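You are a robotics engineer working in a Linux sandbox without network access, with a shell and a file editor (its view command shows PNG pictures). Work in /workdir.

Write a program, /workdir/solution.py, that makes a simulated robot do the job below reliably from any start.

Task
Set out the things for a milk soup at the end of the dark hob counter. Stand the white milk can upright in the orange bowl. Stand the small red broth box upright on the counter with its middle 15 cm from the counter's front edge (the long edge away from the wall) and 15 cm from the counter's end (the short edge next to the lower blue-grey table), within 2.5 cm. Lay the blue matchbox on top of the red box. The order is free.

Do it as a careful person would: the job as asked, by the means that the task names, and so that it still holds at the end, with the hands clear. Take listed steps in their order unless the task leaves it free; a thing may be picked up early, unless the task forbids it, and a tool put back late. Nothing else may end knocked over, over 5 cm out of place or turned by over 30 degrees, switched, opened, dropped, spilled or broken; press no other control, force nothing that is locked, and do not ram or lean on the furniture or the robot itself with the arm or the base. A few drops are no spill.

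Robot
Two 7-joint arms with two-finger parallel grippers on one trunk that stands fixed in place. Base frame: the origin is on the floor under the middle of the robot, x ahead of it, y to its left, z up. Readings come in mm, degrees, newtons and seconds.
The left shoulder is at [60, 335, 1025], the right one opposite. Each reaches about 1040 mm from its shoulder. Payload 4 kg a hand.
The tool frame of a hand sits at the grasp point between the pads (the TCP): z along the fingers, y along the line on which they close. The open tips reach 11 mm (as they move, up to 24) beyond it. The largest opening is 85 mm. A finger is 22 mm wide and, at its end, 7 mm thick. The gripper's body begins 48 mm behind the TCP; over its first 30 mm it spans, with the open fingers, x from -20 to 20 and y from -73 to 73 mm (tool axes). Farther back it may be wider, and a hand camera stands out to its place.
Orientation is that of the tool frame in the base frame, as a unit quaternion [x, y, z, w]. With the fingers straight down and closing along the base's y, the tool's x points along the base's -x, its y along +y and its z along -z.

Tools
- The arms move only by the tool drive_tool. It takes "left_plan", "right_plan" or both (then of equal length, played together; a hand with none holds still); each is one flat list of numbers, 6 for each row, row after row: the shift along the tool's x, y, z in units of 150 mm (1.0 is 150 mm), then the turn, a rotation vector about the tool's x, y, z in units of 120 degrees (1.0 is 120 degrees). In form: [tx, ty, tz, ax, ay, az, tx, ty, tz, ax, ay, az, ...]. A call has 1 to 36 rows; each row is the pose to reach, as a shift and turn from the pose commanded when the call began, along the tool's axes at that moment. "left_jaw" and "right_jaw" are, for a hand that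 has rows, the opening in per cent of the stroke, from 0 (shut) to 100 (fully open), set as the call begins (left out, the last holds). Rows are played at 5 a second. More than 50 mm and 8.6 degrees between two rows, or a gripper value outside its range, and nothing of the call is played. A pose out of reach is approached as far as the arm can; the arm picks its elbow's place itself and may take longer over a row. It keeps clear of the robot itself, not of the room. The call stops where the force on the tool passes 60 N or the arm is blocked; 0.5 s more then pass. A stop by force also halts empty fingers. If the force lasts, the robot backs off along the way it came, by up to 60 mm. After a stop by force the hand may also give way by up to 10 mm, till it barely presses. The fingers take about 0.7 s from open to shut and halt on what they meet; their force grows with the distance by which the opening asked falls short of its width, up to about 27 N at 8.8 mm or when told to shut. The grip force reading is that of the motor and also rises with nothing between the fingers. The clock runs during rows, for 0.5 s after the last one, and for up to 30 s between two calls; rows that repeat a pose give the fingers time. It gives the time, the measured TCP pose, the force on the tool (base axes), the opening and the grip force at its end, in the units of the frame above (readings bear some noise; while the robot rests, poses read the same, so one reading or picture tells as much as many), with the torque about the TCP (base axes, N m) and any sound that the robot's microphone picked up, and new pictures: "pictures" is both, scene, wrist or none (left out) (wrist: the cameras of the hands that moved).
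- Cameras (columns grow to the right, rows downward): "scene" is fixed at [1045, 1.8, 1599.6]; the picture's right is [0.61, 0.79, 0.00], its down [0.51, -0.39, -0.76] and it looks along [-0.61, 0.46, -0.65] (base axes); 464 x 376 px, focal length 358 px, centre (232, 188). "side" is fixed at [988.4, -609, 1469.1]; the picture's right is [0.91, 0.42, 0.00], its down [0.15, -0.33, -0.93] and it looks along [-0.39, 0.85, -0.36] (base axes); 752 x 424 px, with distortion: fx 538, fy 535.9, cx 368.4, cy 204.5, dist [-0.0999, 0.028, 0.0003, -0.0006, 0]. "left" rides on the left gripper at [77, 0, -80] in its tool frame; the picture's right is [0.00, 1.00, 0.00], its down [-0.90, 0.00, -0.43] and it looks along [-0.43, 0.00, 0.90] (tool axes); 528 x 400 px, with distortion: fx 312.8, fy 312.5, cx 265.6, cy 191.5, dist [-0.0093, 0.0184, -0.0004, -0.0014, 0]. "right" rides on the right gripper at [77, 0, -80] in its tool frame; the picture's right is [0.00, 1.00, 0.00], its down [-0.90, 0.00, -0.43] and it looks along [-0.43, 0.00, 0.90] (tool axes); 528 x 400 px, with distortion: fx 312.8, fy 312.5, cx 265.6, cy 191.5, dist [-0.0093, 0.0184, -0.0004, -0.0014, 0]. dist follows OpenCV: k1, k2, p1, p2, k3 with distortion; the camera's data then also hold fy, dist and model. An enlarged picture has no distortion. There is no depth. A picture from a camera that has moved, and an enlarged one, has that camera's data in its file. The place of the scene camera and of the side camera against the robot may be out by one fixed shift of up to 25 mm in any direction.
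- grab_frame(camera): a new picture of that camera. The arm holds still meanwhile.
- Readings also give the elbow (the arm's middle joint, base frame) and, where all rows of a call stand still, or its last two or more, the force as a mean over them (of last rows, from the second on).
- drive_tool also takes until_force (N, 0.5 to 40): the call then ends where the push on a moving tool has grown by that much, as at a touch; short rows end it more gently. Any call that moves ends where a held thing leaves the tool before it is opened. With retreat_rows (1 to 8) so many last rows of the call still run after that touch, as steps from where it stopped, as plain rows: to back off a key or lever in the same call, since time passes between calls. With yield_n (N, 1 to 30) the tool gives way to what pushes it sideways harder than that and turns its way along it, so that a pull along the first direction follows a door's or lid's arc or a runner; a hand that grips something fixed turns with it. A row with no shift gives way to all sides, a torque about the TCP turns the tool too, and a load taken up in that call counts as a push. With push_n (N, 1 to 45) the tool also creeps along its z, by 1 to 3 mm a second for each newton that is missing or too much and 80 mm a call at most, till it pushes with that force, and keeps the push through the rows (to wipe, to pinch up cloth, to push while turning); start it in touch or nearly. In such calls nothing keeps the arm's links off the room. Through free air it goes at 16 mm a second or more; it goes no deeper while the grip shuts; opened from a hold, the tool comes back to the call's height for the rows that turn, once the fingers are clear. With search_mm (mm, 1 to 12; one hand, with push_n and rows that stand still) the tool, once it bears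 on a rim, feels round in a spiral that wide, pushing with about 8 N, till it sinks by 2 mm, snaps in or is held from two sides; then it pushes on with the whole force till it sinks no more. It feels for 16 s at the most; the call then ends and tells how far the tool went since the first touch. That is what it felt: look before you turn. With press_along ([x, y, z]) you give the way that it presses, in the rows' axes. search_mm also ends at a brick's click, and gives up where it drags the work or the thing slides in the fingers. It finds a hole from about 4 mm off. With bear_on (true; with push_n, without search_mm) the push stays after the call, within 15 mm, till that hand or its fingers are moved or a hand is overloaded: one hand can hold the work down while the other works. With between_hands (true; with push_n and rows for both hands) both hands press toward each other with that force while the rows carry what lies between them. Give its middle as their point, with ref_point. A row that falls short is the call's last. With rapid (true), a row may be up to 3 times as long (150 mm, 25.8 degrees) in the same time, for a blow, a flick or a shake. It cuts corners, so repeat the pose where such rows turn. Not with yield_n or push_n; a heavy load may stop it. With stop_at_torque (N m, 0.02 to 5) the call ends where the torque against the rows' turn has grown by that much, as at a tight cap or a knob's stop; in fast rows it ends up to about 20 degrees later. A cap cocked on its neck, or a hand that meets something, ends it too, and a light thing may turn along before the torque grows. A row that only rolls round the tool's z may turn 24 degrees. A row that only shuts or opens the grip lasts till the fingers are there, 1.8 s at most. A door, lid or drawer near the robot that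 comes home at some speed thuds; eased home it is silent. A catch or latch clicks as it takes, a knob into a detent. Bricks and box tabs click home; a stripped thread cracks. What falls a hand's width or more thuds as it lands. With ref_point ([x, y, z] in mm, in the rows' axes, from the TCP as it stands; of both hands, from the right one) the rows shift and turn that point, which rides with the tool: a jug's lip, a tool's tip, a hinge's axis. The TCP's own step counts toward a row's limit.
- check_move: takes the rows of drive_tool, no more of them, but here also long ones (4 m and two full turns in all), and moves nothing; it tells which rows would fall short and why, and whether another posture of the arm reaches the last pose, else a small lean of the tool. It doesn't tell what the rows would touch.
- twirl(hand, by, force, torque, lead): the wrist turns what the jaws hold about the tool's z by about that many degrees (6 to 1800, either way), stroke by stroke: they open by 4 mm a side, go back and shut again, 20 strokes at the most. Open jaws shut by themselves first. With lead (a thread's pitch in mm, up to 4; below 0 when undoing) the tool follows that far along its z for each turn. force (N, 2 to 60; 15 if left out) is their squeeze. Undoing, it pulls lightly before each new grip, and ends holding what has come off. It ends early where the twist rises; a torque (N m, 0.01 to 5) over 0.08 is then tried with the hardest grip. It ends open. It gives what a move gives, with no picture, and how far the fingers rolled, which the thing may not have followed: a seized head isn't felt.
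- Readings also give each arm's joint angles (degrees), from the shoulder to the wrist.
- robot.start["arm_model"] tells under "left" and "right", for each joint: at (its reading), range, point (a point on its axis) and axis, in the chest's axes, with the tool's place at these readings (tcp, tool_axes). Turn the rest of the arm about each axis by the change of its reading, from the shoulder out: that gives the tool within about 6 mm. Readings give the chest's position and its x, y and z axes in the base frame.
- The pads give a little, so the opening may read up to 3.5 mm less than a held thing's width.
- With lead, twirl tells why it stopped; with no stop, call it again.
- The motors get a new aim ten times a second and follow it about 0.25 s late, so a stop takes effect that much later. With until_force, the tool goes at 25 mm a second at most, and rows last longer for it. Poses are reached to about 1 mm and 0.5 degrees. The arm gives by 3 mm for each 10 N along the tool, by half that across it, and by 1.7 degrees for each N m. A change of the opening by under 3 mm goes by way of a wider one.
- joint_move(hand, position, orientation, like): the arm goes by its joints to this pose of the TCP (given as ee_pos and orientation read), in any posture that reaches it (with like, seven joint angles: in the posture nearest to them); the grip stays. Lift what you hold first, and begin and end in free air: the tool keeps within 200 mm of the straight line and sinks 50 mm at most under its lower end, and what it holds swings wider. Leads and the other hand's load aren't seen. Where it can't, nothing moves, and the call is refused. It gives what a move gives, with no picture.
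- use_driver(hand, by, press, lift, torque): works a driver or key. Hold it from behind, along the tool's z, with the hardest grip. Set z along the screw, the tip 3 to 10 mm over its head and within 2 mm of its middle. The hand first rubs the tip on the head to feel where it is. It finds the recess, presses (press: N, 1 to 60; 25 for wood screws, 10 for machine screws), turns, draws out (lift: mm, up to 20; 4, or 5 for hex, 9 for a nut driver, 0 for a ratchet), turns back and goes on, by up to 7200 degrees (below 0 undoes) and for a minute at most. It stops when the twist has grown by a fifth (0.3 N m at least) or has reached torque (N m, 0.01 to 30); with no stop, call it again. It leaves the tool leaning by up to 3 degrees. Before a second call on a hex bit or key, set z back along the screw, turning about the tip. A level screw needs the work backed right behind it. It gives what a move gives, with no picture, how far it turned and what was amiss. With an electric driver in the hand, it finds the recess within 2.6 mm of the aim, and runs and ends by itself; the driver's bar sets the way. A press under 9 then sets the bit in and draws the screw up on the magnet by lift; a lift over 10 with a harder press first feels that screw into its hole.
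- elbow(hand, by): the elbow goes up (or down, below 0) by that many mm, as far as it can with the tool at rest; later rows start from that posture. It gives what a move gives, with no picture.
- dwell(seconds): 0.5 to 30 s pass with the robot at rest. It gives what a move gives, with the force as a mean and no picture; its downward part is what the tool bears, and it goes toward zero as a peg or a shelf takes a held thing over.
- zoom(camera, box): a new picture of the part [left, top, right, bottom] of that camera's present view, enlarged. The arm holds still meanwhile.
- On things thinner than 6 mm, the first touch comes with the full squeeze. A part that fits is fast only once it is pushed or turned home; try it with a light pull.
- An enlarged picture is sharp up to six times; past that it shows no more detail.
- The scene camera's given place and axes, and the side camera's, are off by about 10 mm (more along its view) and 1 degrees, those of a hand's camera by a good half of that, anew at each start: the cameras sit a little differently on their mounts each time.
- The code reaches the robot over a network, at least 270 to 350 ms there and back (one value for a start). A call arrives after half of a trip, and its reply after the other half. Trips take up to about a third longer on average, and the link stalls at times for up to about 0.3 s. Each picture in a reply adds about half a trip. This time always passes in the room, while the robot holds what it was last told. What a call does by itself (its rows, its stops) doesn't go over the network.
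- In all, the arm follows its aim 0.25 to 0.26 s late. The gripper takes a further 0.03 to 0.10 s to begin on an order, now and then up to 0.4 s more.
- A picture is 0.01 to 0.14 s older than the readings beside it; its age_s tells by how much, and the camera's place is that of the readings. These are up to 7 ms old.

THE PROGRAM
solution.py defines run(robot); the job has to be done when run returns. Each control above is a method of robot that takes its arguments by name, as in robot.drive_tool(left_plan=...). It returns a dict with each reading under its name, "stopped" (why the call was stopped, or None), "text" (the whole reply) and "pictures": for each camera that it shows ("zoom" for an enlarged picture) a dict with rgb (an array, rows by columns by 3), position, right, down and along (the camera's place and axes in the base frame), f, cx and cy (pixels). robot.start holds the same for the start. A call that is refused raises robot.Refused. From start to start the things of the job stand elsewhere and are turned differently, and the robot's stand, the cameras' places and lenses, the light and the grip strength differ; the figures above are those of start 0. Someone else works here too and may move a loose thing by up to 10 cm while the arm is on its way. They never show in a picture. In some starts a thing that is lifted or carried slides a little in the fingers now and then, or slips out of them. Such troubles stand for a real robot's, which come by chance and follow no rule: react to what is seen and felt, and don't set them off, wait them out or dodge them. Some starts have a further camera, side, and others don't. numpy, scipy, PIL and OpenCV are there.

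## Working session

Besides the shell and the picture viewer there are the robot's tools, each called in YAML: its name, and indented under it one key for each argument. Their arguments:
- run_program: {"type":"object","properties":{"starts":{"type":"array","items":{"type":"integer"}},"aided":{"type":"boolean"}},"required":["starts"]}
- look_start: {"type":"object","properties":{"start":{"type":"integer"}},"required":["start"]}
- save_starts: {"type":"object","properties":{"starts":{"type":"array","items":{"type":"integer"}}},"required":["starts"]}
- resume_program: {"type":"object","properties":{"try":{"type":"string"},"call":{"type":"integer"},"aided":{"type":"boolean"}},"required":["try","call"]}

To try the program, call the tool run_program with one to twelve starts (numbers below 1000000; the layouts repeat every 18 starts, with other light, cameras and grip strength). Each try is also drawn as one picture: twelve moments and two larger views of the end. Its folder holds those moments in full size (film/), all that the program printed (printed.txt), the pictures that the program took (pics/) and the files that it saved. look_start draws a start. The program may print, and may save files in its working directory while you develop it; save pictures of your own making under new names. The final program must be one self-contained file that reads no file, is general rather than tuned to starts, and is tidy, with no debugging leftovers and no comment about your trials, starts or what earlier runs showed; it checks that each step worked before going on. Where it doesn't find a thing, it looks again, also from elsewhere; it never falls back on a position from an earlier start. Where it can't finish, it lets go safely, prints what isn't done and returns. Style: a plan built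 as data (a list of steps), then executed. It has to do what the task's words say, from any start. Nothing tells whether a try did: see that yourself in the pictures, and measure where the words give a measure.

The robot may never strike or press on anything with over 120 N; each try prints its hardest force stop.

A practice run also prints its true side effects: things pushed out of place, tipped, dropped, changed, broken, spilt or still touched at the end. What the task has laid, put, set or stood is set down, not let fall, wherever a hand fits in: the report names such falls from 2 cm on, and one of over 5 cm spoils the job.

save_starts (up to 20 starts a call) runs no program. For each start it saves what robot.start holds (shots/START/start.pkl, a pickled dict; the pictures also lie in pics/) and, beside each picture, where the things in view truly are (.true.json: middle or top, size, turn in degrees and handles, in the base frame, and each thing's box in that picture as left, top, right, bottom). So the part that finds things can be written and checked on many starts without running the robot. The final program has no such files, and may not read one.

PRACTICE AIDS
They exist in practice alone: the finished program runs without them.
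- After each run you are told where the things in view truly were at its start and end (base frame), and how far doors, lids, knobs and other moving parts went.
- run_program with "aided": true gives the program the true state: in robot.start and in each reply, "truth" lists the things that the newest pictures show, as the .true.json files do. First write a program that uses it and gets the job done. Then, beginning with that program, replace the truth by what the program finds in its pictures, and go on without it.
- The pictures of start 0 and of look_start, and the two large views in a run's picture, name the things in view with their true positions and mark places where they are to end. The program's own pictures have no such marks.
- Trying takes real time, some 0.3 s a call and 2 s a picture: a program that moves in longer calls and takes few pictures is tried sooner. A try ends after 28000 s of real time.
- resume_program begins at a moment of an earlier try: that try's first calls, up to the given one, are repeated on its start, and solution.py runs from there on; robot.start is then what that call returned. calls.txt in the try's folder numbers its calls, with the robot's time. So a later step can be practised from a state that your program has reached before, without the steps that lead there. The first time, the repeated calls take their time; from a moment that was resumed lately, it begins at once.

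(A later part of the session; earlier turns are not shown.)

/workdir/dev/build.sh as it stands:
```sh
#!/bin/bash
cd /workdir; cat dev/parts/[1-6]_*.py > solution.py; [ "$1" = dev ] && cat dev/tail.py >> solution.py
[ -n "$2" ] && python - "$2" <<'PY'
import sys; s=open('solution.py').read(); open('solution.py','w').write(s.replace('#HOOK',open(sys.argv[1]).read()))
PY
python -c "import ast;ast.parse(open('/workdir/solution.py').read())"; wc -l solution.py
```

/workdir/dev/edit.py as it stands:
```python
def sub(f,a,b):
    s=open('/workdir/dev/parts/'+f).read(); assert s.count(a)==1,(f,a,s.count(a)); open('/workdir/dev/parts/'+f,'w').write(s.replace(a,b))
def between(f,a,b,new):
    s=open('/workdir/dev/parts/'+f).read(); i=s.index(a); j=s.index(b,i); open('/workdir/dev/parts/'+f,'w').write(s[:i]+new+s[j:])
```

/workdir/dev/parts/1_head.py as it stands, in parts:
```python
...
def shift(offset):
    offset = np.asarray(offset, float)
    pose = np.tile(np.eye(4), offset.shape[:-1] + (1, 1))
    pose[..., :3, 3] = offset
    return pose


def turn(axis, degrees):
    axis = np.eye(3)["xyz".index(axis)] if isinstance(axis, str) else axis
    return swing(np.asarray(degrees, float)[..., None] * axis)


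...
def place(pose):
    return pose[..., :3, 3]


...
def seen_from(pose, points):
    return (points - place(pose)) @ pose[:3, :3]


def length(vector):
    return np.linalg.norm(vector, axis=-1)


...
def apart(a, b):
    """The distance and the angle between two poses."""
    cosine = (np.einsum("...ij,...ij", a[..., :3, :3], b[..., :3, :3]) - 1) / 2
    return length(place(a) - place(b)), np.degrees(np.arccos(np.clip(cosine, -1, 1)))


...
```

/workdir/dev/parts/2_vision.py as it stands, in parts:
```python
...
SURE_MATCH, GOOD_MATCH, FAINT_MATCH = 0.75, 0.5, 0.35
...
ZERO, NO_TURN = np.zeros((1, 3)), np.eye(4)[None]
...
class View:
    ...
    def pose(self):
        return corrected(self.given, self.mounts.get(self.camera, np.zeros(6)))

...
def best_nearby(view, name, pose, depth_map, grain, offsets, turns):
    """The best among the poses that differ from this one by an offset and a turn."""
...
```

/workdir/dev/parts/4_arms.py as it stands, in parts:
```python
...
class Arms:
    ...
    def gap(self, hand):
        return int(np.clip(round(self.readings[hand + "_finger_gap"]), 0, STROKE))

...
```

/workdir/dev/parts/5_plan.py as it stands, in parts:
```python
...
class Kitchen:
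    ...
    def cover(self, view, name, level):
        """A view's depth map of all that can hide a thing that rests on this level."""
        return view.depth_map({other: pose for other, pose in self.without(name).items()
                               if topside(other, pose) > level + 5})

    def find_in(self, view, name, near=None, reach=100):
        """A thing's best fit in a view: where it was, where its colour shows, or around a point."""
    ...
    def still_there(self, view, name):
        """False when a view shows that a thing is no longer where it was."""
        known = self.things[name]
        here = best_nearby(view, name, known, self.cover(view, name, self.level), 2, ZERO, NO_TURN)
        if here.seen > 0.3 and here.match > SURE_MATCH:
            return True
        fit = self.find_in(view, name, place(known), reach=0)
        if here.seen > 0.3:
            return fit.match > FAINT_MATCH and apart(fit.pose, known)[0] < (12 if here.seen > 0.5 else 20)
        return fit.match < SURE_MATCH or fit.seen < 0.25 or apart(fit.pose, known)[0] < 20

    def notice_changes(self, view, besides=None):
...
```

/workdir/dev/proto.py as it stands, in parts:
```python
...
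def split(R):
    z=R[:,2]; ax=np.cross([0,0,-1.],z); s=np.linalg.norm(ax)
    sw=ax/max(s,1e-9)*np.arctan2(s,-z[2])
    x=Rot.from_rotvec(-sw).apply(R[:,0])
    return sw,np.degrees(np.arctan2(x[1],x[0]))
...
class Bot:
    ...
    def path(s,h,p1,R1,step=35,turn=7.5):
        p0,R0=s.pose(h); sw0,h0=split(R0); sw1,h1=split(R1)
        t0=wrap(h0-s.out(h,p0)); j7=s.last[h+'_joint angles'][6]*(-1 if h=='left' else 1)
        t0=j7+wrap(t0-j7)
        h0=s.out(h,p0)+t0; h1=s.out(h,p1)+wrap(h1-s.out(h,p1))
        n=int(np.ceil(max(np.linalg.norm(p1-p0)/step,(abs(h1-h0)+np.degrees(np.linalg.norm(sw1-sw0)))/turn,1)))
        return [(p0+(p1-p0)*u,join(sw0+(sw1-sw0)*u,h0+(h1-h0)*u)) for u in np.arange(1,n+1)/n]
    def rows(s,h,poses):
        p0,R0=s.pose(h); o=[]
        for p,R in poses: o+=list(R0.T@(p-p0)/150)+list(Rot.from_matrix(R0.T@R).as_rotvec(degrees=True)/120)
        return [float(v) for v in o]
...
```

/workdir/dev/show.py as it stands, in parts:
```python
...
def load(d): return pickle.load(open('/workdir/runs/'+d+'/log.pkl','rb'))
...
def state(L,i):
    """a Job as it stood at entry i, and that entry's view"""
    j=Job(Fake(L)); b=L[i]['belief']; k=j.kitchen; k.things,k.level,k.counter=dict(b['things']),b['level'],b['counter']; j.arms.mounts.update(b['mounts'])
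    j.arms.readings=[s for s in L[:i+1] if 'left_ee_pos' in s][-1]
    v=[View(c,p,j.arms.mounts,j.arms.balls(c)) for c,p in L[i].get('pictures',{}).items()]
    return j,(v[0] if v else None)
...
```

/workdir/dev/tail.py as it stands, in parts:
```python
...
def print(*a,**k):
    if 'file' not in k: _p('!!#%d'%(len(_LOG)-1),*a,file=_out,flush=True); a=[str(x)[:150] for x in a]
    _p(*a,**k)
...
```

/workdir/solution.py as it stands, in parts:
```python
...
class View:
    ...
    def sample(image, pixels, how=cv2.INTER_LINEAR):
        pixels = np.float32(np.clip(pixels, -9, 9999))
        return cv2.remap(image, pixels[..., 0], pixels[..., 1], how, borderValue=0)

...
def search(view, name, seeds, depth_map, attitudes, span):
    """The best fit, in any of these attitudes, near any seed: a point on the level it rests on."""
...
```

View /workdir/pics/t1.png

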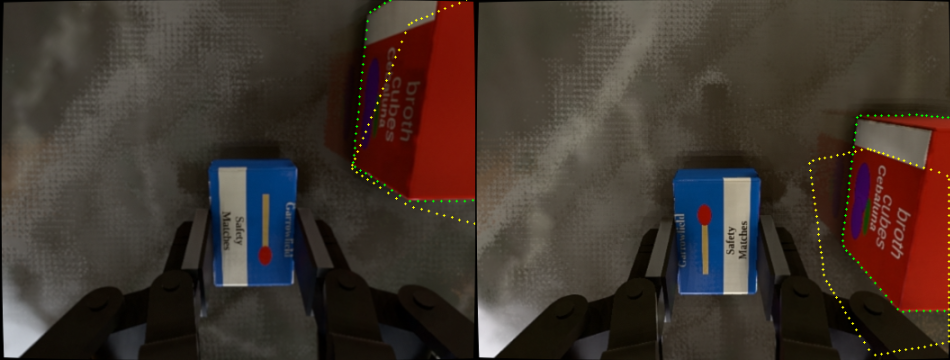

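```bash
cd /workdir && cat > dev/test_still2.py <<'E'
"""still_there, old and new rule, with the belief right or displaced"""
import sys; sys.path.insert(0,'/workdir/dev')
from show import *
rng=np.random.default_rng(1); rows=[]
D=sorted(glob.glob('/workdir/runs/02[789]_*')+glob.glob('/workdir/runs/03[01]_*'))[int(sys.argv[1])::2]
NM={'bowl':'melamine bowl','broth':'broth cube box','can':'evaporated milk can','match':'safety match box'}
for d in D[:17]:
    L=load(d.split('/')[-1])
    for i,r in enumerate(L):
        st=r.get('stack',[])
        if not r.get('pictures') or 'scene' in r['pictures'] or not ('pick' in st or 'load_onto' in st): continue
        j,v=state(L,i); k=j.kitchen; tool=j.arms.pose(v.camera)
        if any('bring' in s for s in st): name,kind=('bowl' if j.arms.gap(v.camera)>65 else 'broth'),'carrier'
        elif st[-2]=='pick' and r[v.camera+'_finger_force' ] <5 if v.camera+'_finger_force' in r else st[-2]=='pick' and j.arms.readings[v.camera+'_finger_force']<5:
            name,kind=min(('can','broth','match'),key=lambda n:length(seen_from(tool,place(k.things[n]))[:2])+length(place(k.things[n]-tool))*.3),'pick'
        else: continue
        t=[t for t in r['truth'] if t['name']==NM[name]]; K=k.things[name]
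        if t and length(place(K)-t[0]['centre'])>6: continue
        for dist in (0,rng.uniform(50,100)):
            known=k.things[name]=shift(turn('z',rng.uniform(0,360))[:3,0]*dist)@K
            here=best_nearby(v,name,known,k.cover(v,name,k.level),2,ZERO,NO_TURN)
            if here.seen<=.3: continue
            if here.match>SURE_MATCH: rows.append((kind,name,dist>0,True,True)); continue
            if here.match<FAINT_MATCH and dist: rows.append((kind,name,True,None,None)); continue
            fit=k.find_in(v,name,place(known),reach=0)
            old=fit.match>FAINT_MATCH and apart(fit.pose,known)[0]<(12 if here.seen>.5 else 20)
            new=old or here.match>max(FAINT_MATCH,fit.match)
            rows.append((kind,name,dist>0,bool(old),bool(new)))
            if new!=old: print(d[14:],i,name,kind,'dist %.0f here %.2f/%.2f fit %.2f/%.2f'%(dist,here.match,here.seen,fit.match,fit.seen),flush=True)
for key,n in sorted(Counter(map(str,rows)).items()): print(key,n)
E
(timeout 570 python dev/test_still2.py 0 > /tmp/s1.txt 2>&1 &  timeout 570 python dev/test_still2.py 1 > /tmp/s2.txt 2>&1; wait); cat /tmp/s1.txt /tmp/s2.txt; sed -n 138,144p <(cat -n runs/031_start56003/calls.txt) | cut -c1-120
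```

```text
028_start445870 121 broth carrier dist 0 here 0.43/0.40 fit 0.29/0.49
('carrier', 'bowl', False, True, True) 3
('carrier', 'bowl', True, None, None) 3
('carrier', 'broth', False, False, True) 1
('carrier', 'broth', False, True, True) 15
('carrier', 'broth', True, None, None) 14
('pick', 'broth', False, True, True) 38
('pick', 'broth', True, None, None) 25
('pick', 'can', False, True, True) 44
('pick', 'can', True, None, None) 36
('pick', 'match', False, True, True) 69
('pick', 'match', True, None, None) 58
030_start52003 121 broth carrier dist 0 here 0.50/0.39 fit 0.45/0.65
('carrier', 'bowl', False, True, True) 2
('carrier', 'bowl', True, None, None) 5
('carrier', 'broth', False, False, True) 1
('carrier', 'broth', False, True, True) 22
('carrier', 'broth', True, None, None) 19
('pick', 'broth', False, True, True) 37
('pick', 'broth', True, None, None) 22
('pick', 'can', False, True, True) 36
('pick', 'can', True, None, None) 27
('pick', 'match', False, True, True) 76
('pick', 'match', True, None, None) 66
   138	138 412.1 s grab_frame
   139	139 412.8 s grab_frame
   140	140 419.9 s drive_tool
   141	141 420.2 s grab_frame
   142	142 427.6 s drive_tool
   143	143 427.9 s grab_frame
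   144	144 429.9 s drive_tool
```

```bash
cd /workdir/dev && python - <<'E'
from edit import *
sub('5_plan.py','''        if here.seen > 0.3:
            return fit.match > FAINT_MATCH and apart(fit.pose, known)[0] < (12 if here.seen > 0.5 else 20)
        return fit.match < SURE_MATCH or fit.seen < 0.25 or apart(fit.pose, known)[0] < 20
''','''        if here.seen <= 0.3:  # its old place is hidden, so only a sure sight of it elsewhere counts
            return fit.match < SURE_MATCH or fit.seen < 0.25 or apart(fit.pose, known)[0] < 20
        if fit.match <= max(here.match, FAINT_MATCH):
            return here.match > FAINT_MATCH
        return apart(fit.pose, known)[0] < (12 if here.seen > 0.5 else 20)
''')
E
cd /workdir && dev/build.sh && cp -r dev/parts dev/parts_v5 && cp solution.py dev/final_v5.py && md5sum solution.py && python - <<'E'
import ast,re,collections
s=open('solution.py').read(); t=ast.parse(s)
print('long lines',[i+1 for i,l in enumerate(s.splitlines()) if len(l)>120])
words=collections.Counter(re.findall(r'[A-Za-z_]\w*',s))
names=set()
for n in ast.walk(t):
    if isinstance(n,(ast.FunctionDef,ast.ClassDef)): names.add(n.name)
    if isinstance(n,ast.Name) and isinstance(n.ctx,ast.Store): names.add(n.id)
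    if isinstance(n,ast.Attribute) and isinstance(n.ctx,ast.Store): names.add(n.attr)
print('used once',[n for n in names if words[n]<2])
print([l for l in s.splitlines() if re.search(r'open\(|truth|pickle|debug|HOOK|trial',l)])
import random; random.seed(2024); print([random.randrange(4000,55000)*18+r for r in random.sample(range(18),18)])
E
sed -n 1,75p solution.py
```

```text
1590 solution.py
ea54b279f7ee0271fc064732d8a1a2a0  solution.py
long lines []
used once []
[]
[934755, 985487, 315459, 885027, 959789, 930408, 624703, 908410, 841742, 247028, 699109, 322796, 557909, 140986, 981127, 484234, 813612, 563400]
"""Sets out the things for a milk soup: can in the bowl, broth box on its spot, matchbox on top.

Lengths are in mm and angles in degrees. A pose is a 4 x 4 matrix in the base frame.
The counter's own frame sits in its front corner, with x toward the wall and y along the
front edge, away from the end.
"""
import itertools
from collections import Counter, namedtuple
from functools import lru_cache

import cv2
import numpy as np
from scipy import ndimage
from scipy.optimize import least_squares
from scipy.spatial.transform import Rotation

# ---------------------------------------------------------------- the job and the things

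SPOT = (150.0, 150.0)  # the broth box's middle, from the front edge and from the end

# The plan: each step is a method of Job with its arguments.
PREPARATION = [("clear_hands",), ("find_things",), ("calibrate",), ("find_corner",),
               ("locate", "can"), ("feel_counter",)]
TASK = [("put", "can", "bowl"), ("put", "broth", "spot"), ("put", "match", "broth")]
FINISH = [("clear_hands",)]
PLACES = {name: where for _, name, where in TASK}
CARRIERS = {name: where for name, where in PLACES.items() if where != "spot"}
TRIES, MOVES, ROUNDS = 8, 6, 3  # tries per step, moves per try, rounds through the task
TOLERANCE = {"bowl": 7.0, "spot": 12.0, "broth": 9.0}

# Ways to look with a hand camera: distance, slant from the vertical and roll.
CLOSE_LOOKS = [(280, 22, 0), (280, 42, 0), (280, 32, 35), (280, 5, -35)]
CALIBRATION_LOOKS = [
    ("bowl", 380, 0, -65), ("agar", 340, 25, 0), ("broth", 270, 0, -70),
    ("match", 360, 35, 0), ("match", 260, 0, 70), ("bowl", 300, 5, 65),
]
CORNER_LOOKS = [(190, 130), (50, 70), (120, 10)]  # places on the counter to look down at

# size: length, width and height. foot: a round thing's radius at its foot.
# colour: hue, its spread and the least saturation. tips: the axes it can tip over about.
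Kind = namedtuple("Kind", "label size foot colour tips")
KINDS = {
    "bowl": Kind("orange bowl", (150, 150, 62), 40, (23, 9, 0.62), ""),
    "broth": Kind("red broth box", (70, 30, 50), 0, (2, 9, 0.58), "xy"),
    "match": Kind("blue matchbox", (55, 36, 16), 0, (212, 14, 0.38), "x"),
    "agar": Kind("pink box", (75, 30, 100), 0, (340, 13, 0.28), ""),
    "can": Kind("white milk can", (74, 74, 100), 37, None, "y"),
}
COLOURED = [name for name in KINDS if KINDS[name].colour]
BOWL_FLOOR = 4.0
USUAL_WORKTOP = 900.0  # only the first guess of a height that is then measured
COUNTER_DEPTH = 670.0
FREE_LENGTH = 460.0  # bare counter between the end and the hob
# The hob's plate, burners and knobs: where each begins, from the front edge and from the end, and its height.
HOB_PARTS = [(172, FREE_LENGTH, 8), (280, 490, 65), (205, 750, 30)]
TABLE_CLUTTER = 115.0  # how far the things on the lower table may rise above the counter
SAFE_HEIGHT = 135.0  # an empty hand travels this high, over all things wherever they stand
CARRY_HEIGHT, CARRY_MARGIN = 22.0, 12.0  # a load travels this far over the counter and from things
SAG_SHARE = 0.4  # and over things higher by this share of its height, in case it slides in the fingers
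LONG_SLIDE, REGRIPS = 12.0, 3  # after a longer slide it is set down and gripped anew, up to so many times

HANDS = ("left", "right")
SIDE = {"left": 1, "right": -1}
UPPER_ARM, FOREARM, WRIST_TO_TCP = 420.8, 314.4, 309.5
PARKED_JOINTS = [-35, 15, 0, 70, 0, 95, 0]
STROKE = 85.0
SHUT_TIPS = 24.0  # how far the shut fingertips reach beyond the tool point
OUT_OF_REACH = 25.0
UP = np.array([0.0, 0.0, 1.0])
HAND_CORNERS = np.array([[-46, 0, -82], [-66, 0, -92], [108, 0, -70]])  # nearest the counter when the hand leans
FINGERS_DOWN = np.diag([1.0, -1.0, -1.0, 1.0])


class Setback(Exception):
    """An action did not work out; the step that asked for it may look again and retry."""
```

run_program:
  starts: [934755,985487,315459,885027,959789,930408,624703,908410,841742]

```text
start 934755: the program ran to its end; ended at 455 s after 153 calls; force stops 0; side effects: none; picture: runs/032_start934755/film.png
truly, at the start (base frame, mm): evaporated milk can middle [848.0, -253.0, 950.0], turned 119.0 degrees; melamine bowl middle [624.0, -77.0, 931.0], turned -106.0 degrees; broth cube box middle [687.0, 62.0, 925.0], turned 180.0 degrees; hob counter end top top [620.0, -70.0, 900.0], turned 180.0 degrees; safety match box middle [513.0, 57.0, 908.0], turned 28.0 degrees
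truly, at the end (base frame, mm): evaporated milk can middle [623.0, -75.0, 954.0], turned 134.0 degrees; melamine bowl middle [624.0, -76.0, 931.0], turned -107.0 degrees; broth cube box middle [483.0, -146.0, 925.0], turned 150.0 degrees; hob counter end top top [620.0, -70.0, 900.0], turned 180.0 degrees; safety match box middle [482.0, -147.0, 958.0], turned -30.0 degrees; far hob left knob middle [570.0, 588.0, 917.0], turned to 0.0 degrees (shut 0.0, open 160.0); far hob right knob middle [570.0, 491.0, 917.0], turned to 0.0 degrees (shut 0.0, open 160.0); utensil caddy middle [430.0, -670.0, 790.0], turned 180.0 degrees
truly, parts that move: far hob right knob turns from 0 (shut) to 160 (open) degrees: 0 at the start, 0 to 0 on the way, 0 at the end; far hob left knob turns from 0 (shut) to 160 (open) degrees: 0 at the start, 0 to 0 on the way, 0 at the end
Done: the can stands in the bowl, the broth box on its spot and the matchbox lies on top.

start 985487: the program ran to its end; ended at 426 s after 145 calls; force stops 0; side effects: none; picture: runs/032_start985487/film.png
truly, at the start (base frame, mm): evaporated milk can middle [916.0, -47.0, 950.0], turned 112.0 degrees; melamine bowl middle [547.0, 46.0, 931.0], turned 102.0 degrees; broth cube box middle [678.0, 165.0, 925.0], turned 180.0 degrees; hob counter end top top [670.0, -20.0, 900.0], turned 180.0 degrees; safety match box middle [480.0, 165.0, 908.0], turned 180.0 degrees
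truly, at the end (base frame, mm): evaporated milk can middle [546.0, 45.0, 954.0], turned 128.0 degrees; melamine bowl middle [547.0, 46.0, 931.0], turned 102.0 degrees; broth cube box middle [535.0, -98.0, 925.0], turned 135.0 degrees; hob counter end top top [670.0, -20.0, 900.0], turned 180.0 degrees; safety match box middle [536.0, -98.0, 958.0], turned 135.0 degrees; utensil caddy middle [480.0, -620.0, 790.0], turned 180.0 degrees
truly, parts that move: far hob right knob turns from 0 (shut) to 160 (open) degrees: 0 at the start, 0 to 0 on the way, 0 at the end; far hob left knob turns from 0 (shut) to 160 (open) degrees: 0 at the start, 0 to 0 on the way, 0 at the end
Done: the can stands in the bowl, the broth box on its spot and the matchbox lies on top.

start 315459: the program ran to its end; ended at 459 s after 156 calls; force stops 0; side effects: none; picture: runs/032_start315459/film.png
truly, at the start (base frame, mm): evaporated milk can middle [887.0, 18.0, 950.0], turned -28.0 degrees; melamine bowl middle [725.0, -148.0, 931.0], turned -15.0 degrees; broth cube box middle [572.0, 149.0, 925.0], turned -180.0 degrees; hob counter end top top [670.0, -20.0, 900.0], turned -180.0 degrees; safety match box middle [455.0, 145.0, 908.0], turned 64.0 degrees
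truly, at the end (base frame, mm): evaporated milk can middle [725.0, -150.0, 954.0], turned -87.0 degrees; melamine bowl middle [725.0, -149.0, 931.0], turned -15.0 degrees; broth cube box middle [532.0, -96.0, 925.0], turned -150.0 degrees; hob counter end top top [670.0, -20.0, 900.0], turned -180.0 degrees; safety match box middle [530.0, -97.0, 958.0], turned 30.0 degrees; far hob right knob middle [620.0, 542.0, 917.0], turned to 0.0 degrees (shut 0.0, open 160.0); far hob left knob middle [620.0, 638.0, 917.0], turned to 0.0 degrees (shut 0.0, open 160.0); utensil caddy middle [480.0, -620.0, 790.0], turned -180.0 degrees
truly, parts that move: far hob right knob turns from 0 (shut) to 160 (open) degrees: 0 at the start, 0 to 0 on the way, 0 at the end; far hob left knob turns from 0 (shut) to 160 (open) degrees: 0 at the start, 0 to 0 on the way, 0 at the end
Setback in put broth spot: the fingers met something on the way to the red broth box
Done: the can stands in the bowl, the broth box on its spot and the matchbox lies on top.

start 885027: the program ran to its end; ended at 580 s after 210 calls; force stops 0; side effects: none; picture: runs/032_start885027/film.png
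truly, at the start (base frame, mm): evaporated milk can middle [928.0, -210.0, 950.0], turned -100.0 degrees; melamine bowl middle [705.0, -219.0, 931.0], turned 43.0 degrees; broth cube box middle [684.0, 31.0, 925.0], turned 180.0 degrees; hob counter end top top [620.0, -70.0, 900.0], turned 180.0 degrees; safety match box middle [516.0, 60.0, 908.0], turned 126.0 degrees
truly, at the end (base frame, mm): evaporated milk can middle [704.0, -219.0, 954.0], turned -146.0 degrees; melamine bowl middle [705.0, -219.0, 931.0], turned 43.0 degrees; broth cube box middle [480.0, -148.0, 925.0], turned -105.0 degrees; hob counter end top top [620.0, -70.0, 900.0], turned 180.0 degrees; safety match box middle [478.0, -150.0, 958.0], turned 75.0 degrees; far hob left knob middle [570.0, 588.0, 917.0], turned to 0.0 degrees (shut 0.0, open 160.0); far hob right knob middle [570.0, 491.0, 917.0], turned to 0.0 degrees (shut 0.0, open 160.0); utensil caddy middle [430.0, -670.0, 790.0], turned 180.0 degrees
truly, parts that move: far hob right knob turns from 0 (shut) to 160 (open) degrees: 0 at the start, 0 to 0 on the way, 0 at the end; far hob left knob turns from 0 (shut) to 160 (open) degrees: 0 at the start, 0 to 0 on the way, 0 at the end
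Setback in put can bowl: the white milk can slid in the fingers
Setback in put can bowl: the white milk can has moved
Setback in put can bowl: the right hand fell short by 165 mm and 1 degrees
Done: the can stands in the bowl, the broth box on its spot and the matchbox lies on top.

start 959789: the program ran to its end; ended at 470 s after 158 calls; force stops 0; side effects: none; picture: runs/032_start959789/film.png
truly, at the start (base frame, mm): evaporated milk can middle [861.0, -127.0, 950.0], turned -3.0 degrees; melamine bowl middle [652.0, -178.0, 931.0], turned -66.0 degrees; broth cube box middle [548.0, 28.0, 925.0], turned -180.0 degrees; hob counter end top top [620.0, -70.0, 900.0], turned -180.0 degrees; safety match box middle [397.0, 8.0, 908.0], turned 159.0 degrees
truly, at the end (base frame, mm): evaporated milk can middle [651.0, -178.0, 954.0], turned -18.0 degrees; melamine bowl middle [652.0, -178.0, 931.0], turned -66.0 degrees; broth cube box middle [482.0, -148.0, 925.0], turned 180.0 degrees; hob counter end top top [620.0, -70.0, 900.0], turned -180.0 degrees; safety match box middle [481.0, -147.0, 958.0], turned -180.0 degrees; far hob left knob middle [570.0, 588.0, 917.0], turned to 0.0 degrees (shut 0.0, open 160.0); far hob right knob middle [570.0, 492.0, 917.0], turned to 0.0 degrees (shut 0.0, open 160.0); utensil caddy middle [430.0, -670.0, 790.0], turned -180.0 degrees
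truly, parts that move: far hob right knob turns from 0 (shut) to 160 (open) degrees: 0 at the start, 0 to 0 on the way, 0 at the end; far hob left knob turns from 0 (shut) to 160 (open) degrees: 0 at the start, 0 to 0 on the way, 0 at the end
Setback in put broth spot: the red broth box has moved
Done: the can stands in the bowl, the broth box on its spot and the matchbox lies on top.

start 930408: the program ran to its end; ended at 532 s after 180 calls; force stops 0; side effects: none; picture: runs/032_start930408/film.png
truly, at the start (base frame, mm): evaporated milk can middle [911.0, -61.0, 950.0], turned 8.0 degrees; melamine bowl middle [757.0, -63.0, 931.0], turned 11.0 degrees; broth cube box middle [637.0, 128.0, 925.0], turned 180.0 degrees; hob counter end top top [670.0, -20.0, 900.0], turned 180.0 degrees; safety match box middle [520.0, 113.0, 908.0], turned -78.0 degrees
truly, at the end (base frame, mm): evaporated milk can middle [756.0, -62.0, 954.0], turned 1.0 degrees; melamine bowl middle [757.0, -63.0, 931.0], turned 11.0 degrees; broth cube box middle [532.0, -98.0, 925.0], turned 180.0 degrees; hob counter end top top [670.0, -20.0, 900.0], turned 180.0 degrees; safety match box middle [532.0, -97.0, 958.0], turned 179.0 degrees; utensil caddy middle [480.0, -620.0, 790.0], turned 180.0 degrees
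Setback in put can bowl: the white milk can has moved
Setback in put match broth: the red broth box has moved
Done: the can stands in the bowl, the broth box on its spot and the matchbox lies on top.

start 624703: the program ran to its end; ended at 398 s after 142 calls; force stops 0; side effects: none; picture: runs/032_start624703/film.png
truly, at the start (base frame, mm): evaporated milk can middle [802.0, -195.0, 950.0], turned -95.0 degrees; melamine bowl middle [623.0, -90.0, 931.0], turned 87.0 degrees; broth cube box middle [589.0, 61.0, 925.0], turned 180.0 degrees; hob counter end top top [620.0, -20.0, 900.0], turned 180.0 degrees; safety match box middle [498.0, 47.0, 908.0], turned 72.0 degrees
truly, at the end (base frame, mm): evaporated milk can middle [624.0, -91.0, 954.0], turned -65.0 degrees; melamine bowl middle [623.0, -90.0, 931.0], turned 87.0 degrees; broth cube box middle [482.0, -96.0, 925.0], turned -120.0 degrees; hob counter end top top [620.0, -20.0, 900.0], turned 180.0 degrees; safety match box middle [483.0, -96.0, 958.0], turned 60.0 degrees; utensil caddy middle [430.0, -620.0, 790.0], turned 180.0 degrees
truly, parts that move: far hob right knob turns from 0 (shut) to 160 (open) degrees: 0 at the start, 0 to 0 on the way, 0 at the end; far hob left knob turns from 0 (shut) to 160 (open) degrees: 0 at the start, 0 to 0 on the way, 0 at the end
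Done: the can stands in the bowl, the broth box on its spot and the matchbox lies on top.

start 908410: the program ran to its end; ended at 613 s after 206 calls; force stops 0; side effects: none; picture: runs/032_start908410/film.png
truly, at the start (base frame, mm): evaporated milk can middle [860.0, 89.0, 950.0], turned 43.0 degrees; melamine bowl middle [673.0, 23.0, 931.0], turned -44.0 degrees; broth cube box middle [541.0, 214.0, 925.0], turned 180.0 degrees; hob counter end top top [620.0, 30.0, 900.0], turned 180.0 degrees; safety match box middle [430.0, 235.0, 908.0], turned 180.0 degrees
truly, at the end (base frame, mm): evaporated milk can middle [673.0, 23.0, 954.0], turned 30.0 degrees; melamine bowl middle [673.0, 23.0, 931.0], turned -44.0 degrees; broth cube box middle [482.0, -49.0, 925.0], turned 135.0 degrees; hob counter end top top [620.0, 30.0, 900.0], turned 180.0 degrees; safety match box middle [485.0, -48.0, 958.0], turned 135.0 degrees; far hob right knob middle [570.0, 591.0, 917.0], turned to 0.0 degrees (shut 0.0, open 160.0); far hob left knob middle [570.0, 688.0, 917.0], turned to 0.0 degrees (shut 0.0, open 160.0); utensil caddy middle [430.0, -570.0, 790.0], turned 180.0 degrees; mesh food cover middle [740.0, -630.0, 868.0], turned 180.0 degrees
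truly, parts that move: far hob right knob turns from 0 (shut) to 160 (open) degrees: 0 at the start, 0 to 0 on the way, 0 at the end; far hob left knob turns from 0 (shut) to 160 (open) degrees: 0 at the start, 0 to 0 on the way, 0 at the end
Setback in put can bowl: the white milk can has moved
Setback in put can bowl: the left hand fell short by 8 mm and 1 degrees
Setback in put can bowl: the white milk can slid in the fingers
The left arm keeps its posture: it found no way there; nothing moved
Done: the can stands in the bowl, the broth box on its spot and the matchbox lies on top.

start 841742: the program ran to its end; ended at 424 s after 147 calls; force stops 0; side effects: none; picture: runs/032_start841742/film.png
truly, at the start (base frame, mm): evaporated milk can middle [784.0, -198.0, 950.0], turned -153.0 degrees; melamine bowl middle [681.0, -50.0, 931.0], turned 180.0 degrees; broth cube box middle [677.0, 74.0, 925.0], turned 180.0 degrees; hob counter end top top [670.0, -20.0, 900.0], turned 180.0 degrees; safety match box middle [458.0, 93.0, 908.0], turned -170.0 degrees; utensil caddy middle [480.0, -620.0, 790.0], turned 180.0 degrees
truly, at the end (base frame, mm): evaporated milk can middle [683.0, -50.0, 954.0], turned -123.0 degrees; melamine bowl middle [682.0, -50.0, 931.0], turned 180.0 degrees; broth cube box middle [533.0, -97.0, 925.0], turned -120.0 degrees; hob counter end top top [670.0, -20.0, 900.0], turned 180.0 degrees; safety match box middle [534.0, -97.0, 958.0], turned -120.0 degrees; far hob right knob middle [620.0, 541.0, 917.0], turned to 0.0 degrees (shut 0.0, open 160.0); far hob left knob middle [620.0, 638.0, 917.0], turned to 0.0 degrees (shut 0.0, open 160.0); utensil caddy middle [480.0, -620.0, 790.0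], turned 180.0 degrees
truly, parts that move: far hob right knob turns from 0 (shut) to 160 (open) degrees: 0 at the start, 0 to 0 on the way, 0 at the end; far hob left knob turns from 0 (shut) to 160 (open) degrees: 0 at the start, 0 to 0 on the way, 0 at the end
Done: the can stands in the bowl, the broth box on its spot and the matchbox lies on top.
```

run_program:
  starts: [247028,699109,322796,557909,140986,981127,484234,813612,563400]

```text
start 247028: the program ran to its end; ended at 452 s after 149 calls; force stops 0; side effects: none; picture: runs/033_start247028/film.png
truly, at the start (base frame, mm): evaporated milk can middle [865.0, -31.0, 950.0], turned -102.0 degrees; melamine bowl middle [625.0, -54.0, 931.0], turned -113.0 degrees; broth cube box middle [598.0, 174.0, 925.0], turned 180.0 degrees; hob counter end top top [620.0, 30.0, 900.0], turned 180.0 degrees; safety match box middle [444.0, 146.0, 908.0], turned -143.0 degrees
truly, at the end (base frame, mm): evaporated milk can middle [626.0, -55.0, 954.0], turned -117.0 degrees; melamine bowl middle [625.0, -54.0, 931.0], turned -113.0 degrees; broth cube box middle [483.0, -50.0, 925.0], turned 135.0 degrees; hob counter end top top [620.0, 30.0, 900.0], turned 180.0 degrees; safety match box middle [483.0, -52.0, 958.0], turned 134.0 degrees; far hob right knob middle [570.0, 591.0, 917.0], turned to 0.0 degrees (shut 0.0, open 160.0); far hob left knob middle [570.0, 688.0, 917.0], turned to 0.0 degrees (shut 0.0, open 160.0); utensil caddy middle [430.0, -570.0, 790.0], turned 180.0 degrees; mesh food cover middle [740.0, -630.0, 868.0], turned 180.0 degrees
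truly, parts that move: far hob right knob turns from 0 (shut) to 160 (open) degrees: 0 at the start, 0 to 0 on the way, 0 at the end; far hob left knob turns from 0 (shut) to 160 (open) degrees: 0 at the start, 0 to 0 on the way, 0 at the end
Done: the can stands in the bowl, the broth box on its spot and the matchbox lies on top.

start 699109: the program ran to its end; ended at 481 s after 159 calls; force stops 0; side effects: none; picture: runs/033_start699109/film.png
truly, at the start (base frame, mm): evaporated milk can middle [895.0, -164.0, 950.0], turned -127.0 degrees; melamine bowl middle [684.0, -87.0, 931.0], turned 69.0 degrees; broth cube box middle [574.0, 52.0, 925.0], turned 180.0 degrees; hob counter end top top [670.0, -20.0, 900.0], turned 180.0 degrees; safety match box middle [489.0, 55.0, 908.0], turned 94.0 degrees
truly, at the end (base frame, mm): evaporated milk can middle [684.0, -88.0, 954.0], turned -111.0 degrees; melamine bowl middle [684.0, -87.0, 931.0], turned 69.0 degrees; broth cube box middle [534.0, -98.0, 925.0], turned -150.0 degrees; hob counter end top top [670.0, -20.0, 900.0], turned 180.0 degrees; safety match box middle [534.0, -99.0, 958.0], turned 30.0 degrees; far hob right knob middle [620.0, 541.0, 917.0], turned to 0.0 degrees (shut 0.0, open 160.0); far hob left knob middle [620.0, 638.0, 917.0], turned to 0.0 degrees (shut 0.0, open 160.0); utensil caddy middle [480.0, -620.0, 790.0], turned 180.0 degrees
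truly, parts that move: far hob right knob turns from 0 (shut) to 160 (open) degrees: 0 at the start, 0 to 0 on the way, 0 at the end; far hob left knob turns from 0 (shut) to 160 (open) degrees: 0 at the start, 0 to 0 on the way, 0 at the end
Setback in put can bowl: the white milk can has moved
Done: the can stands in the bowl, the broth box on its spot and the matchbox lies on top.

start 322796: the program ran to its end; ended at 402 s after 140 calls; force stops 0; side effects: none; picture: runs/033_start322796/film.png
truly, at the start (base frame, mm): evaporated milk can middle [913.0, -34.0, 950.0], turned -41.0 degrees; melamine bowl middle [713.0, -65.0, 931.0], turned -2.0 degrees; broth cube box middle [616.0, 123.0, 925.0], turned 180.0 degrees; hob counter end top top [670.0, 30.0, 900.0], turned 180.0 degrees; safety match box middle [518.0, 103.0, 908.0], turned 120.0 degrees
truly, at the end (base frame, mm): evaporated milk can middle [714.0, -66.0, 954.0], turned -44.0 degrees; melamine bowl middle [714.0, -65.0, 931.0], turned -2.0 degrees; broth cube box middle [531.0, -49.0, 925.0], turned -120.0 degrees; hob counter end top top [670.0, 30.0, 900.0], turned 180.0 degrees; safety match box middle [529.0, -49.0, 958.0], turned 60.0 degrees; far hob right knob middle [620.0, 591.0, 917.0], turned to 0.0 degrees (shut 0.0, open 160.0); far hob left knob middle [620.0, 688.0, 917.0], turned to 0.0 degrees (shut 0.0, open 160.0); utensil caddy middle [480.0, -570.0, 790.0], turned 180.0 degrees
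truly, parts that move: far hob right knob turns from 0 (shut) to 160 (open) degrees: 0 at the start, 0 to 0 on the way, 0 at the end; far hob left knob turns from 0 (shut) to 160 (open) degrees: 0 at the start, 0 to 0 on the way, 0 at the end
Done: the can stands in the bowl, the broth box on its spot and the matchbox lies on top.

start 557909: the program ran to its end; ended at 572 s after 198 calls; force stops 0; side effects: none; picture: runs/033_start557909/film.png
truly, at the start (base frame, mm): evaporated milk can middle [819.0, -119.0, 950.0], turned -15.0 degrees; melamine bowl middle [608.0, -45.0, 931.0], turned -81.0 degrees; broth cube box middle [560.0, 72.0, 925.0], turned 180.0 degrees; hob counter end top top [620.0, -70.0, 900.0], turned 180.0 degrees; safety match box middle [392.0, 45.0, 908.0], turned -17.0 degrees
truly, at the end (base frame, mm): evaporated milk can middle [604.0, -45.0, 954.0], turned -74.0 degrees; melamine bowl middle [605.0, -45.0, 931.0], turned -82.0 degrees; broth cube box middle [483.0, -150.0, 925.0], turned -150.0 degrees; hob counter end top top [620.0, -70.0, 900.0], turned 180.0 degrees; safety match box middle [482.0, -150.0, 958.0], turned 30.0 degrees; far hob left knob middle [570.0, 588.0, 917.0], turned to 0.0 degrees (shut 0.0, open 160.0); far hob right knob middle [570.0, 491.0, 917.0], turned to 0.0 degrees (shut 0.0, open 160.0); utensil caddy middle [430.0, -670.0, 790.0], turned 180.0 degrees
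truly, parts that move: far hob right knob turns from 0 (shut) to 160 (open) degrees: 0 at the start, 0 to 0 on the way, 0 at the end; far hob left knob turns from 0 (shut) to 160 (open) degrees: 0 at the start, 0 to 0 on the way, 0 at the end
Setback in put can bowl: the white milk can has moved
Setback in put can bowl: the white milk can slid in the fingers
While taking it back: the white milk can slipped
While setting it down: the white milk can slipped
Setback in put can bowl: the left hand was stopped: stopped in row 17 (left hand): the held thing left the tool; the commanded pose is now the measured one
Done: the can stands in the bowl, the broth box on its spot and the matchbox lies on top.

start 140986: the program ran to its end; ended at 417 s after 144 calls; force stops 0; side effects: none; picture: runs/033_start140986/film.png
truly, at the start (base frame, mm): evaporated milk can middle [947.0, -110.0, 950.0], turned -100.0 degrees; melamine bowl middle [738.0, -88.0, 931.0], turned -6.0 degrees; broth cube box middle [749.0, 141.0, 925.0], turned 180.0 degrees; hob counter end top top [670.0, 30.0, 900.0], turned 180.0 degrees; safety match box middle [559.0, 159.0, 908.0], turned 142.0 degrees
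truly, at the end (base frame, mm): evaporated milk can middle [742.0, -89.0, 954.0], turned -135.0 degrees; melamine bowl middle [741.0, -89.0, 931.0], turned -6.0 degrees; broth cube box middle [531.0, -50.0, 925.0], turned 135.0 degrees; hob counter end top top [670.0, 30.0, 900.0], turned 180.0 degrees; safety match box middle [531.0, -50.0, 958.0], turned 135.0 degrees; far hob right knob middle [620.0, 591.0, 917.0], turned to 0.0 degrees (shut 0.0, open 160.0); far hob left knob middle [620.0, 688.0, 917.0], turned to 0.0 degrees (shut 0.0, open 160.0); utensil caddy middle [480.0, -570.0, 790.0], turned 180.0 degrees
truly, parts that move: far hob right knob turns from 0 (shut) to 160 (open) degrees: 0 at the start, 0 to 0 on the way, 0 at the end; far hob left knob turns from 0 (shut) to 160 (open) degrees: 0 at the start, 0 to 0 on the way, 0 at the end
Done: the can stands in the bowl, the broth box on its spot and the matchbox lies on top.

start 981127: the program ran to its end; ended at 513 s after 181 calls; force stops 0; side effects: none; picture: runs/033_start981127/film.png
truly, at the start (base frame, mm): evaporated milk can middle [723.0, -200.0, 950.0], turned 150.0 degrees; melamine bowl middle [855.0, -43.0, 931.0], turned 102.0 degrees; broth cube box middle [744.0, 89.0, 925.0], turned -180.0 degrees; hob counter end top top [620.0, -20.0, 900.0], turned -180.0 degrees; safety match box middle [626.0, 109.0, 908.0], turned -71.0 degrees; utensil caddy middle [430.0, -620.0, 790.0], turned -180.0 degrees; far hob right knob middle [570.0, 542.0, 917.0], turned to 0.0 degrees (shut 0.0, open 160.0)
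truly, at the end (base frame, mm): evaporated milk can middle [857.0, -42.0, 954.0], turned -168.0 degrees; melamine bowl middle [856.0, -42.0, 931.0], turned 102.0 degrees; broth cube box middle [483.0, -97.0, 925.0], turned -106.0 degrees; hob counter end top top [620.0, -20.0, 900.0], turned -180.0 degrees; safety match box middle [483.0, -99.0, 958.0], turned -105.0 degrees; far hob right knob middle [570.0, 542.0, 917.0], turned to 0.0 degrees (shut 0.0, open 160.0); far hob left knob middle [570.0, 638.0, 917.0], turned to 0.0 degrees (shut 0.0, open 160.0); utensil caddy middle [430.0, -620.0, 790.0], turned -180.0 degrees
truly, parts that move: far hob right knob turns from 0 (shut) to 160 (open) degrees: 0 at the start, 0 to 0 on the way, 0 at the end; far hob left knob turns from 0 (shut) to 160 (open) degrees: 0 at the start, 0 to 0 on the way, 0 at the end
Setback in put can bowl: the white milk can has moved
Setback in put broth spot: the red broth box slid in the fingers
Done: the can stands in the bowl, the broth box on its spot and the matchbox lies on top.

start 484234: the program ran to its end; ended at 462 s after 159 calls; force stops 0; side effects: none; picture: runs/033_start484234/film.png
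truly, at the start (base frame, mm): evaporated milk can middle [774.0, -112.0, 950.0], turned -38.0 degrees; melamine bowl middle [623.0, 0.0, 931.0], turned 180.0 degrees; broth cube box middle [554.0, 129.0, 925.0], turned 180.0 degrees; hob counter end top top [620.0, 30.0, 900.0], turned 180.0 degrees; safety match box middle [469.0, 152.0, 908.0], turned 143.0 degrees
truly, at the end (base frame, mm): evaporated milk can middle [623.0, 1.0, 954.0], turned 15.0 degrees; melamine bowl middle [623.0, 1.0, 931.0], turned 180.0 degrees; broth cube box middle [479.0, -52.0, 925.0], turned -136.0 degrees; hob counter end top top [620.0, 30.0, 900.0], turned 180.0 degrees; safety match box middle [479.0, -53.0, 958.0], turned 45.0 degrees; far hob right knob middle [570.0, 591.0, 917.0], turned to 0.0 degrees (shut 0.0, open 160.0); far hob left knob middle [570.0, 688.0, 917.0], turned to 0.0 degrees (shut 0.0, open 160.0); utensil caddy middle [430.0, -570.0, 790.0], turned 180.0 degrees; mesh food cover middle [740.0, -630.0, 868.0], turned 180.0 degrees
truly, parts that move: far hob right knob turns from 0 (shut) to 160 (open) degrees: 0 at the start, 0 to 0 on the way, 0 at the end; far hob left knob turns from 0 (shut) to 160 (open) degrees: 0 at the start, 0 to 0 on the way, 0 at the end
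Setback in put can bowl: the white milk can has moved
Done: the can stands in the bowl, the broth box on its spot and the matchbox lies on top.

start 813612: the program ran to its end; ended at 457 s after 156 calls; force stops 0; side effects: none; picture: runs/033_start813612/film.png
truly, at the start (base frame, mm): evaporated milk can middle [851.0, 63.0, 950.0], turned 57.0 degrees; melamine bowl middle [694.0, -94.0, 931.0], turned -8.0 degrees; broth cube box middle [591.0, 153.0, 925.0], turned 180.0 degrees; hob counter end top top [620.0, 30.0, 900.0], turned 180.0 degrees; safety match box middle [403.0, 146.0, 908.0], turned 137.0 degrees; agar powder box middle [744.0, 150.0, 950.0], turned 180.0 degrees
truly, at the end (base frame, mm): evaporated milk can middle [693.0, -93.0, 954.0], turned 47.0 degrees; melamine bowl middle [693.0, -93.0, 931.0], turned -8.0 degrees; broth cube box middle [482.0, -47.0, 925.0], turned 135.0 degrees; hob counter end top top [620.0, 30.0, 900.0], turned 180.0 degrees; safety match box middle [482.0, -48.0, 958.0], turned -45.0 degrees; far hob right knob middle [570.0, 591.0, 917.0], turned to 0.0 degrees (shut 0.0, open 160.0); far hob left knob middle [570.0, 688.0, 917.0], turned to 0.0 degrees (shut 0.0, open 160.0); utensil caddy middle [430.0, -570.0, 790.0], turned 180.0 degrees
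truly, parts that move: far hob right knob turns from 0 (shut) to 160 (open) degrees: 0 at the start, 0 to 0 on the way, 0 at the end; far hob left knob turns from 0 (shut) to 160 (open) degrees: 0 at the start, 0 to 0 on the way, 0 at the end
Setback in put can bowl: the white milk can has moved
Done: the can stands in the bowl, the broth box on its spot and the matchbox lies on top.

start 563400: the program ran to its end; ended at 490 s after 164 calls; force stops 0; side effects: none; picture: runs/033_start563400/film.png
truly, at the start (base frame, mm): evaporated milk can middle [864.0, 567.0, 950.0], turned -55.0 degrees; melamine bowl middle [710.0, 434.0, 931.0], turned -79.0 degrees; broth cube box middle [539.0, 569.0, 925.0], turned -135.0 degrees; hob counter end top top [523.0, 424.0, 900.0], turned -135.0 degrees; safety match box middle [462.0, 525.0, 908.0], turned -85.0 degrees
truly, at the end (base frame, mm): evaporated milk can middle [708.0, 435.0, 954.0], turned -100.0 degrees; melamine bowl middle [709.0, 435.0, 931.0], turned -79.0 degrees; broth cube box middle [484.0, 271.0, 925.0], turned 165.0 degrees; hob counter end top top [523.0, 424.0, 900.0], turned -135.0 degrees; safety match box middle [484.0, 273.0, 958.0], turned -14.0 degrees; agar powder box middle [645.0, 716.0, 950.0], turned -135.0 degrees; wok turner middle [681.0, 747.0, 1492.0], turned -45.0 degrees
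truly, parts that move: far hob right knob turns from 0 (shut) to 160 (open) degrees: 0 at the start, 0 to 0 on the way, 0 at the end; far hob left knob turns from 0 (shut) to 160 (open) degrees: 0 at the start, 0 to 0 on the way, 0 at the end
Setback in put match broth: the blue matchbox has moved
Done: the can stands in the bowl, the broth box on its spot and the matchbox lies on top.
```

```bash
cd /workdir && ls runs/032_start885027 runs/032_start885027/film; awk 'NR>=55 && NR<=150' runs/032_start885027/calls.txt | cut -c1-170; ls runs/032_start885027/pics | grep png | tr '\n' ' '
```

```text
runs/032_start885027:
calls.txt
film
film.png
pics
printed.txt
solution.py

runs/032_start885027/film:
00_0s.png
01_23s.png
02_51s.png
03_82s.png
04_110s.png
05_164s.png
06_209s.png
07_261s.png
08_331s.png
09_419s.png
10_498s.png
11_580s.png
55 183.7 s drive_tool
56 184.0 s grab_frame
57 197.0 s drive_tool
58 197.3 s grab_frame
59 197.7 s grab_frame
60 209.2 s drive_tool
61 209.5 s grab_frame
62 214.6 s drive_tool
63 214.9 s grab_frame
64 221.1 s drive_tool
65 224.9 s drive_tool
66 228.3 s drive_tool
67 230.9 s drive_tool
68 238.9 s drive_tool
69 239.2 s grab_frame
70 243.5 s drive_tool
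71 243.8 s grab_frame
72 245.6 s grab_frame
73 249.2 s drive_tool
74 249.6 s grab_frame
75 254.7 s drive_tool
76 255.0 s grab_frame
77 257.6 s drive_tool
78 257.8 s grab_frame
79 260.5 s drive_tool
80 260.8 s grab_frame
81 265.7 s drive_tool
82 266.0 s grab_frame
83 268.1 s drive_tool
84 268.4 s grab_frame
85 270.9 s drive_tool
86 273.6 s drive_tool
87 278.4 s drive_tool
88 281.8 s joint_move
89 287.8 s drive_tool
90 288.0 s grab_frame
91 291.9 s drive_tool
92 292.2 s grab_frame
93 294.4 s grab_frame
94 300.6 s drive_tool
95 305.6 s drive_tool
96 305.9 s grab_frame
97 308.5 s drive_tool
98 313.3 s drive_tool
99 319.3 s drive_tool
100 319.6 s grab_frame
101 323.4 s drive_tool
102 323.7 s grab_frame
103 328.7 s drive_tool
104 329.0 s grab_frame
105 330.8 s grab_frame
106 337.4 s drive_tool
107 342.6 s drive_tool
108 342.9 s grab_frame
109 348.0 s drive_tool
110 348.3 s grab_frame
111 350.9 s drive_tool
112 351.2 s grab_frame
113 353.9 s drive_tool
114 354.2 s grab_frame
115 359.7 s drive_tool
116 360.0 s grab_frame
117 360.5 s grab_frame
118 365.0 s drive_tool
119 368.7 s drive_tool
120 369.0 s grab_frame
121 370.8 s drive_tool
122 373.1 s drive_tool
123 373.3 s grab_frame
124 375.8 s drive_tool
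125 378.6 s drive_tool
126 383.7 s drive_tool
127 389.7 s drive_tool
128 390.0 s grab_frame
129 393.9 s drive_tool
130 394.2 s grab_frame
131 396.1 s grab_frame
132 402.3 s drive_tool
133 407.3 s drive_tool
134 407.6 s grab_frame
135 412.8 s drive_tool
136 413.0 s grab_frame
137 415.6 s drive_tool
138 415.9 s grab_frame
139 418.6 s drive_tool
140 418.9 s grab_frame
141 419.4 s grab_frame
142 428.3 s drive_tool
143 428.6 s grab_frame
144 432.1 s drive_tool
145 434.3 s drive_tool
146 434.6 s grab_frame
147 437.0 s drive_tool
148 439.8 s drive_tool
149 444.0 s drive_tool
150 444.3 s grab_frame
000_left.png 000_right.png 000_scene.png 000_side.png 010_scene.png 011_side.png 014_left.png 016_left.png 019_left.png 023_left.png 026_left.png 029_left.png 032_left.png 035_left.png 038_left.png 041_left.png 044_left.png 048_right.png 051_right.png 054_right.png 056_right.png 059_right.png 061_right.png 064_right.png 068_left.png 070_left.png 073_left.png 075_left.png 077_left.png 080_scene.png 081_side.png 084_right.png 086_right.png 094_right.png 096_right.png 097_scene.png 099_right.png 101_right.png 103_right.png 106_right.png 108_right.png 110_right.png 117_left.png 119_left.png 120_scene.png 123_right.png 128_left.png 130_left.png 132_left.png 133_scene.png 136_right.png 138_right.png 141_right.png 143_right.png 145_right.png 146_scene.png 149_right.png 152_right.png 158_left.png 160_left.png 161_scene.png 164_right.png 166_right.png 168_right.png 171_right.png 172_scene.png 174_right.png 177_right.png 182_right.png 184_right.png 186_right.png 188_right.png 190_right.png 192_right.png 195_right.png 197_right.png 200_right.png 206_left.png 208_left.png 210_left.png 211_scene.png 213_left.png 215_left.png 217_left.png 219_left.png 221_left.png 222_scene.png 224_left.png 227_left.png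 231_left.png 233_left.png 235_left.png 238_left.png 240_left.png 242_left.png 244_left.png 
```

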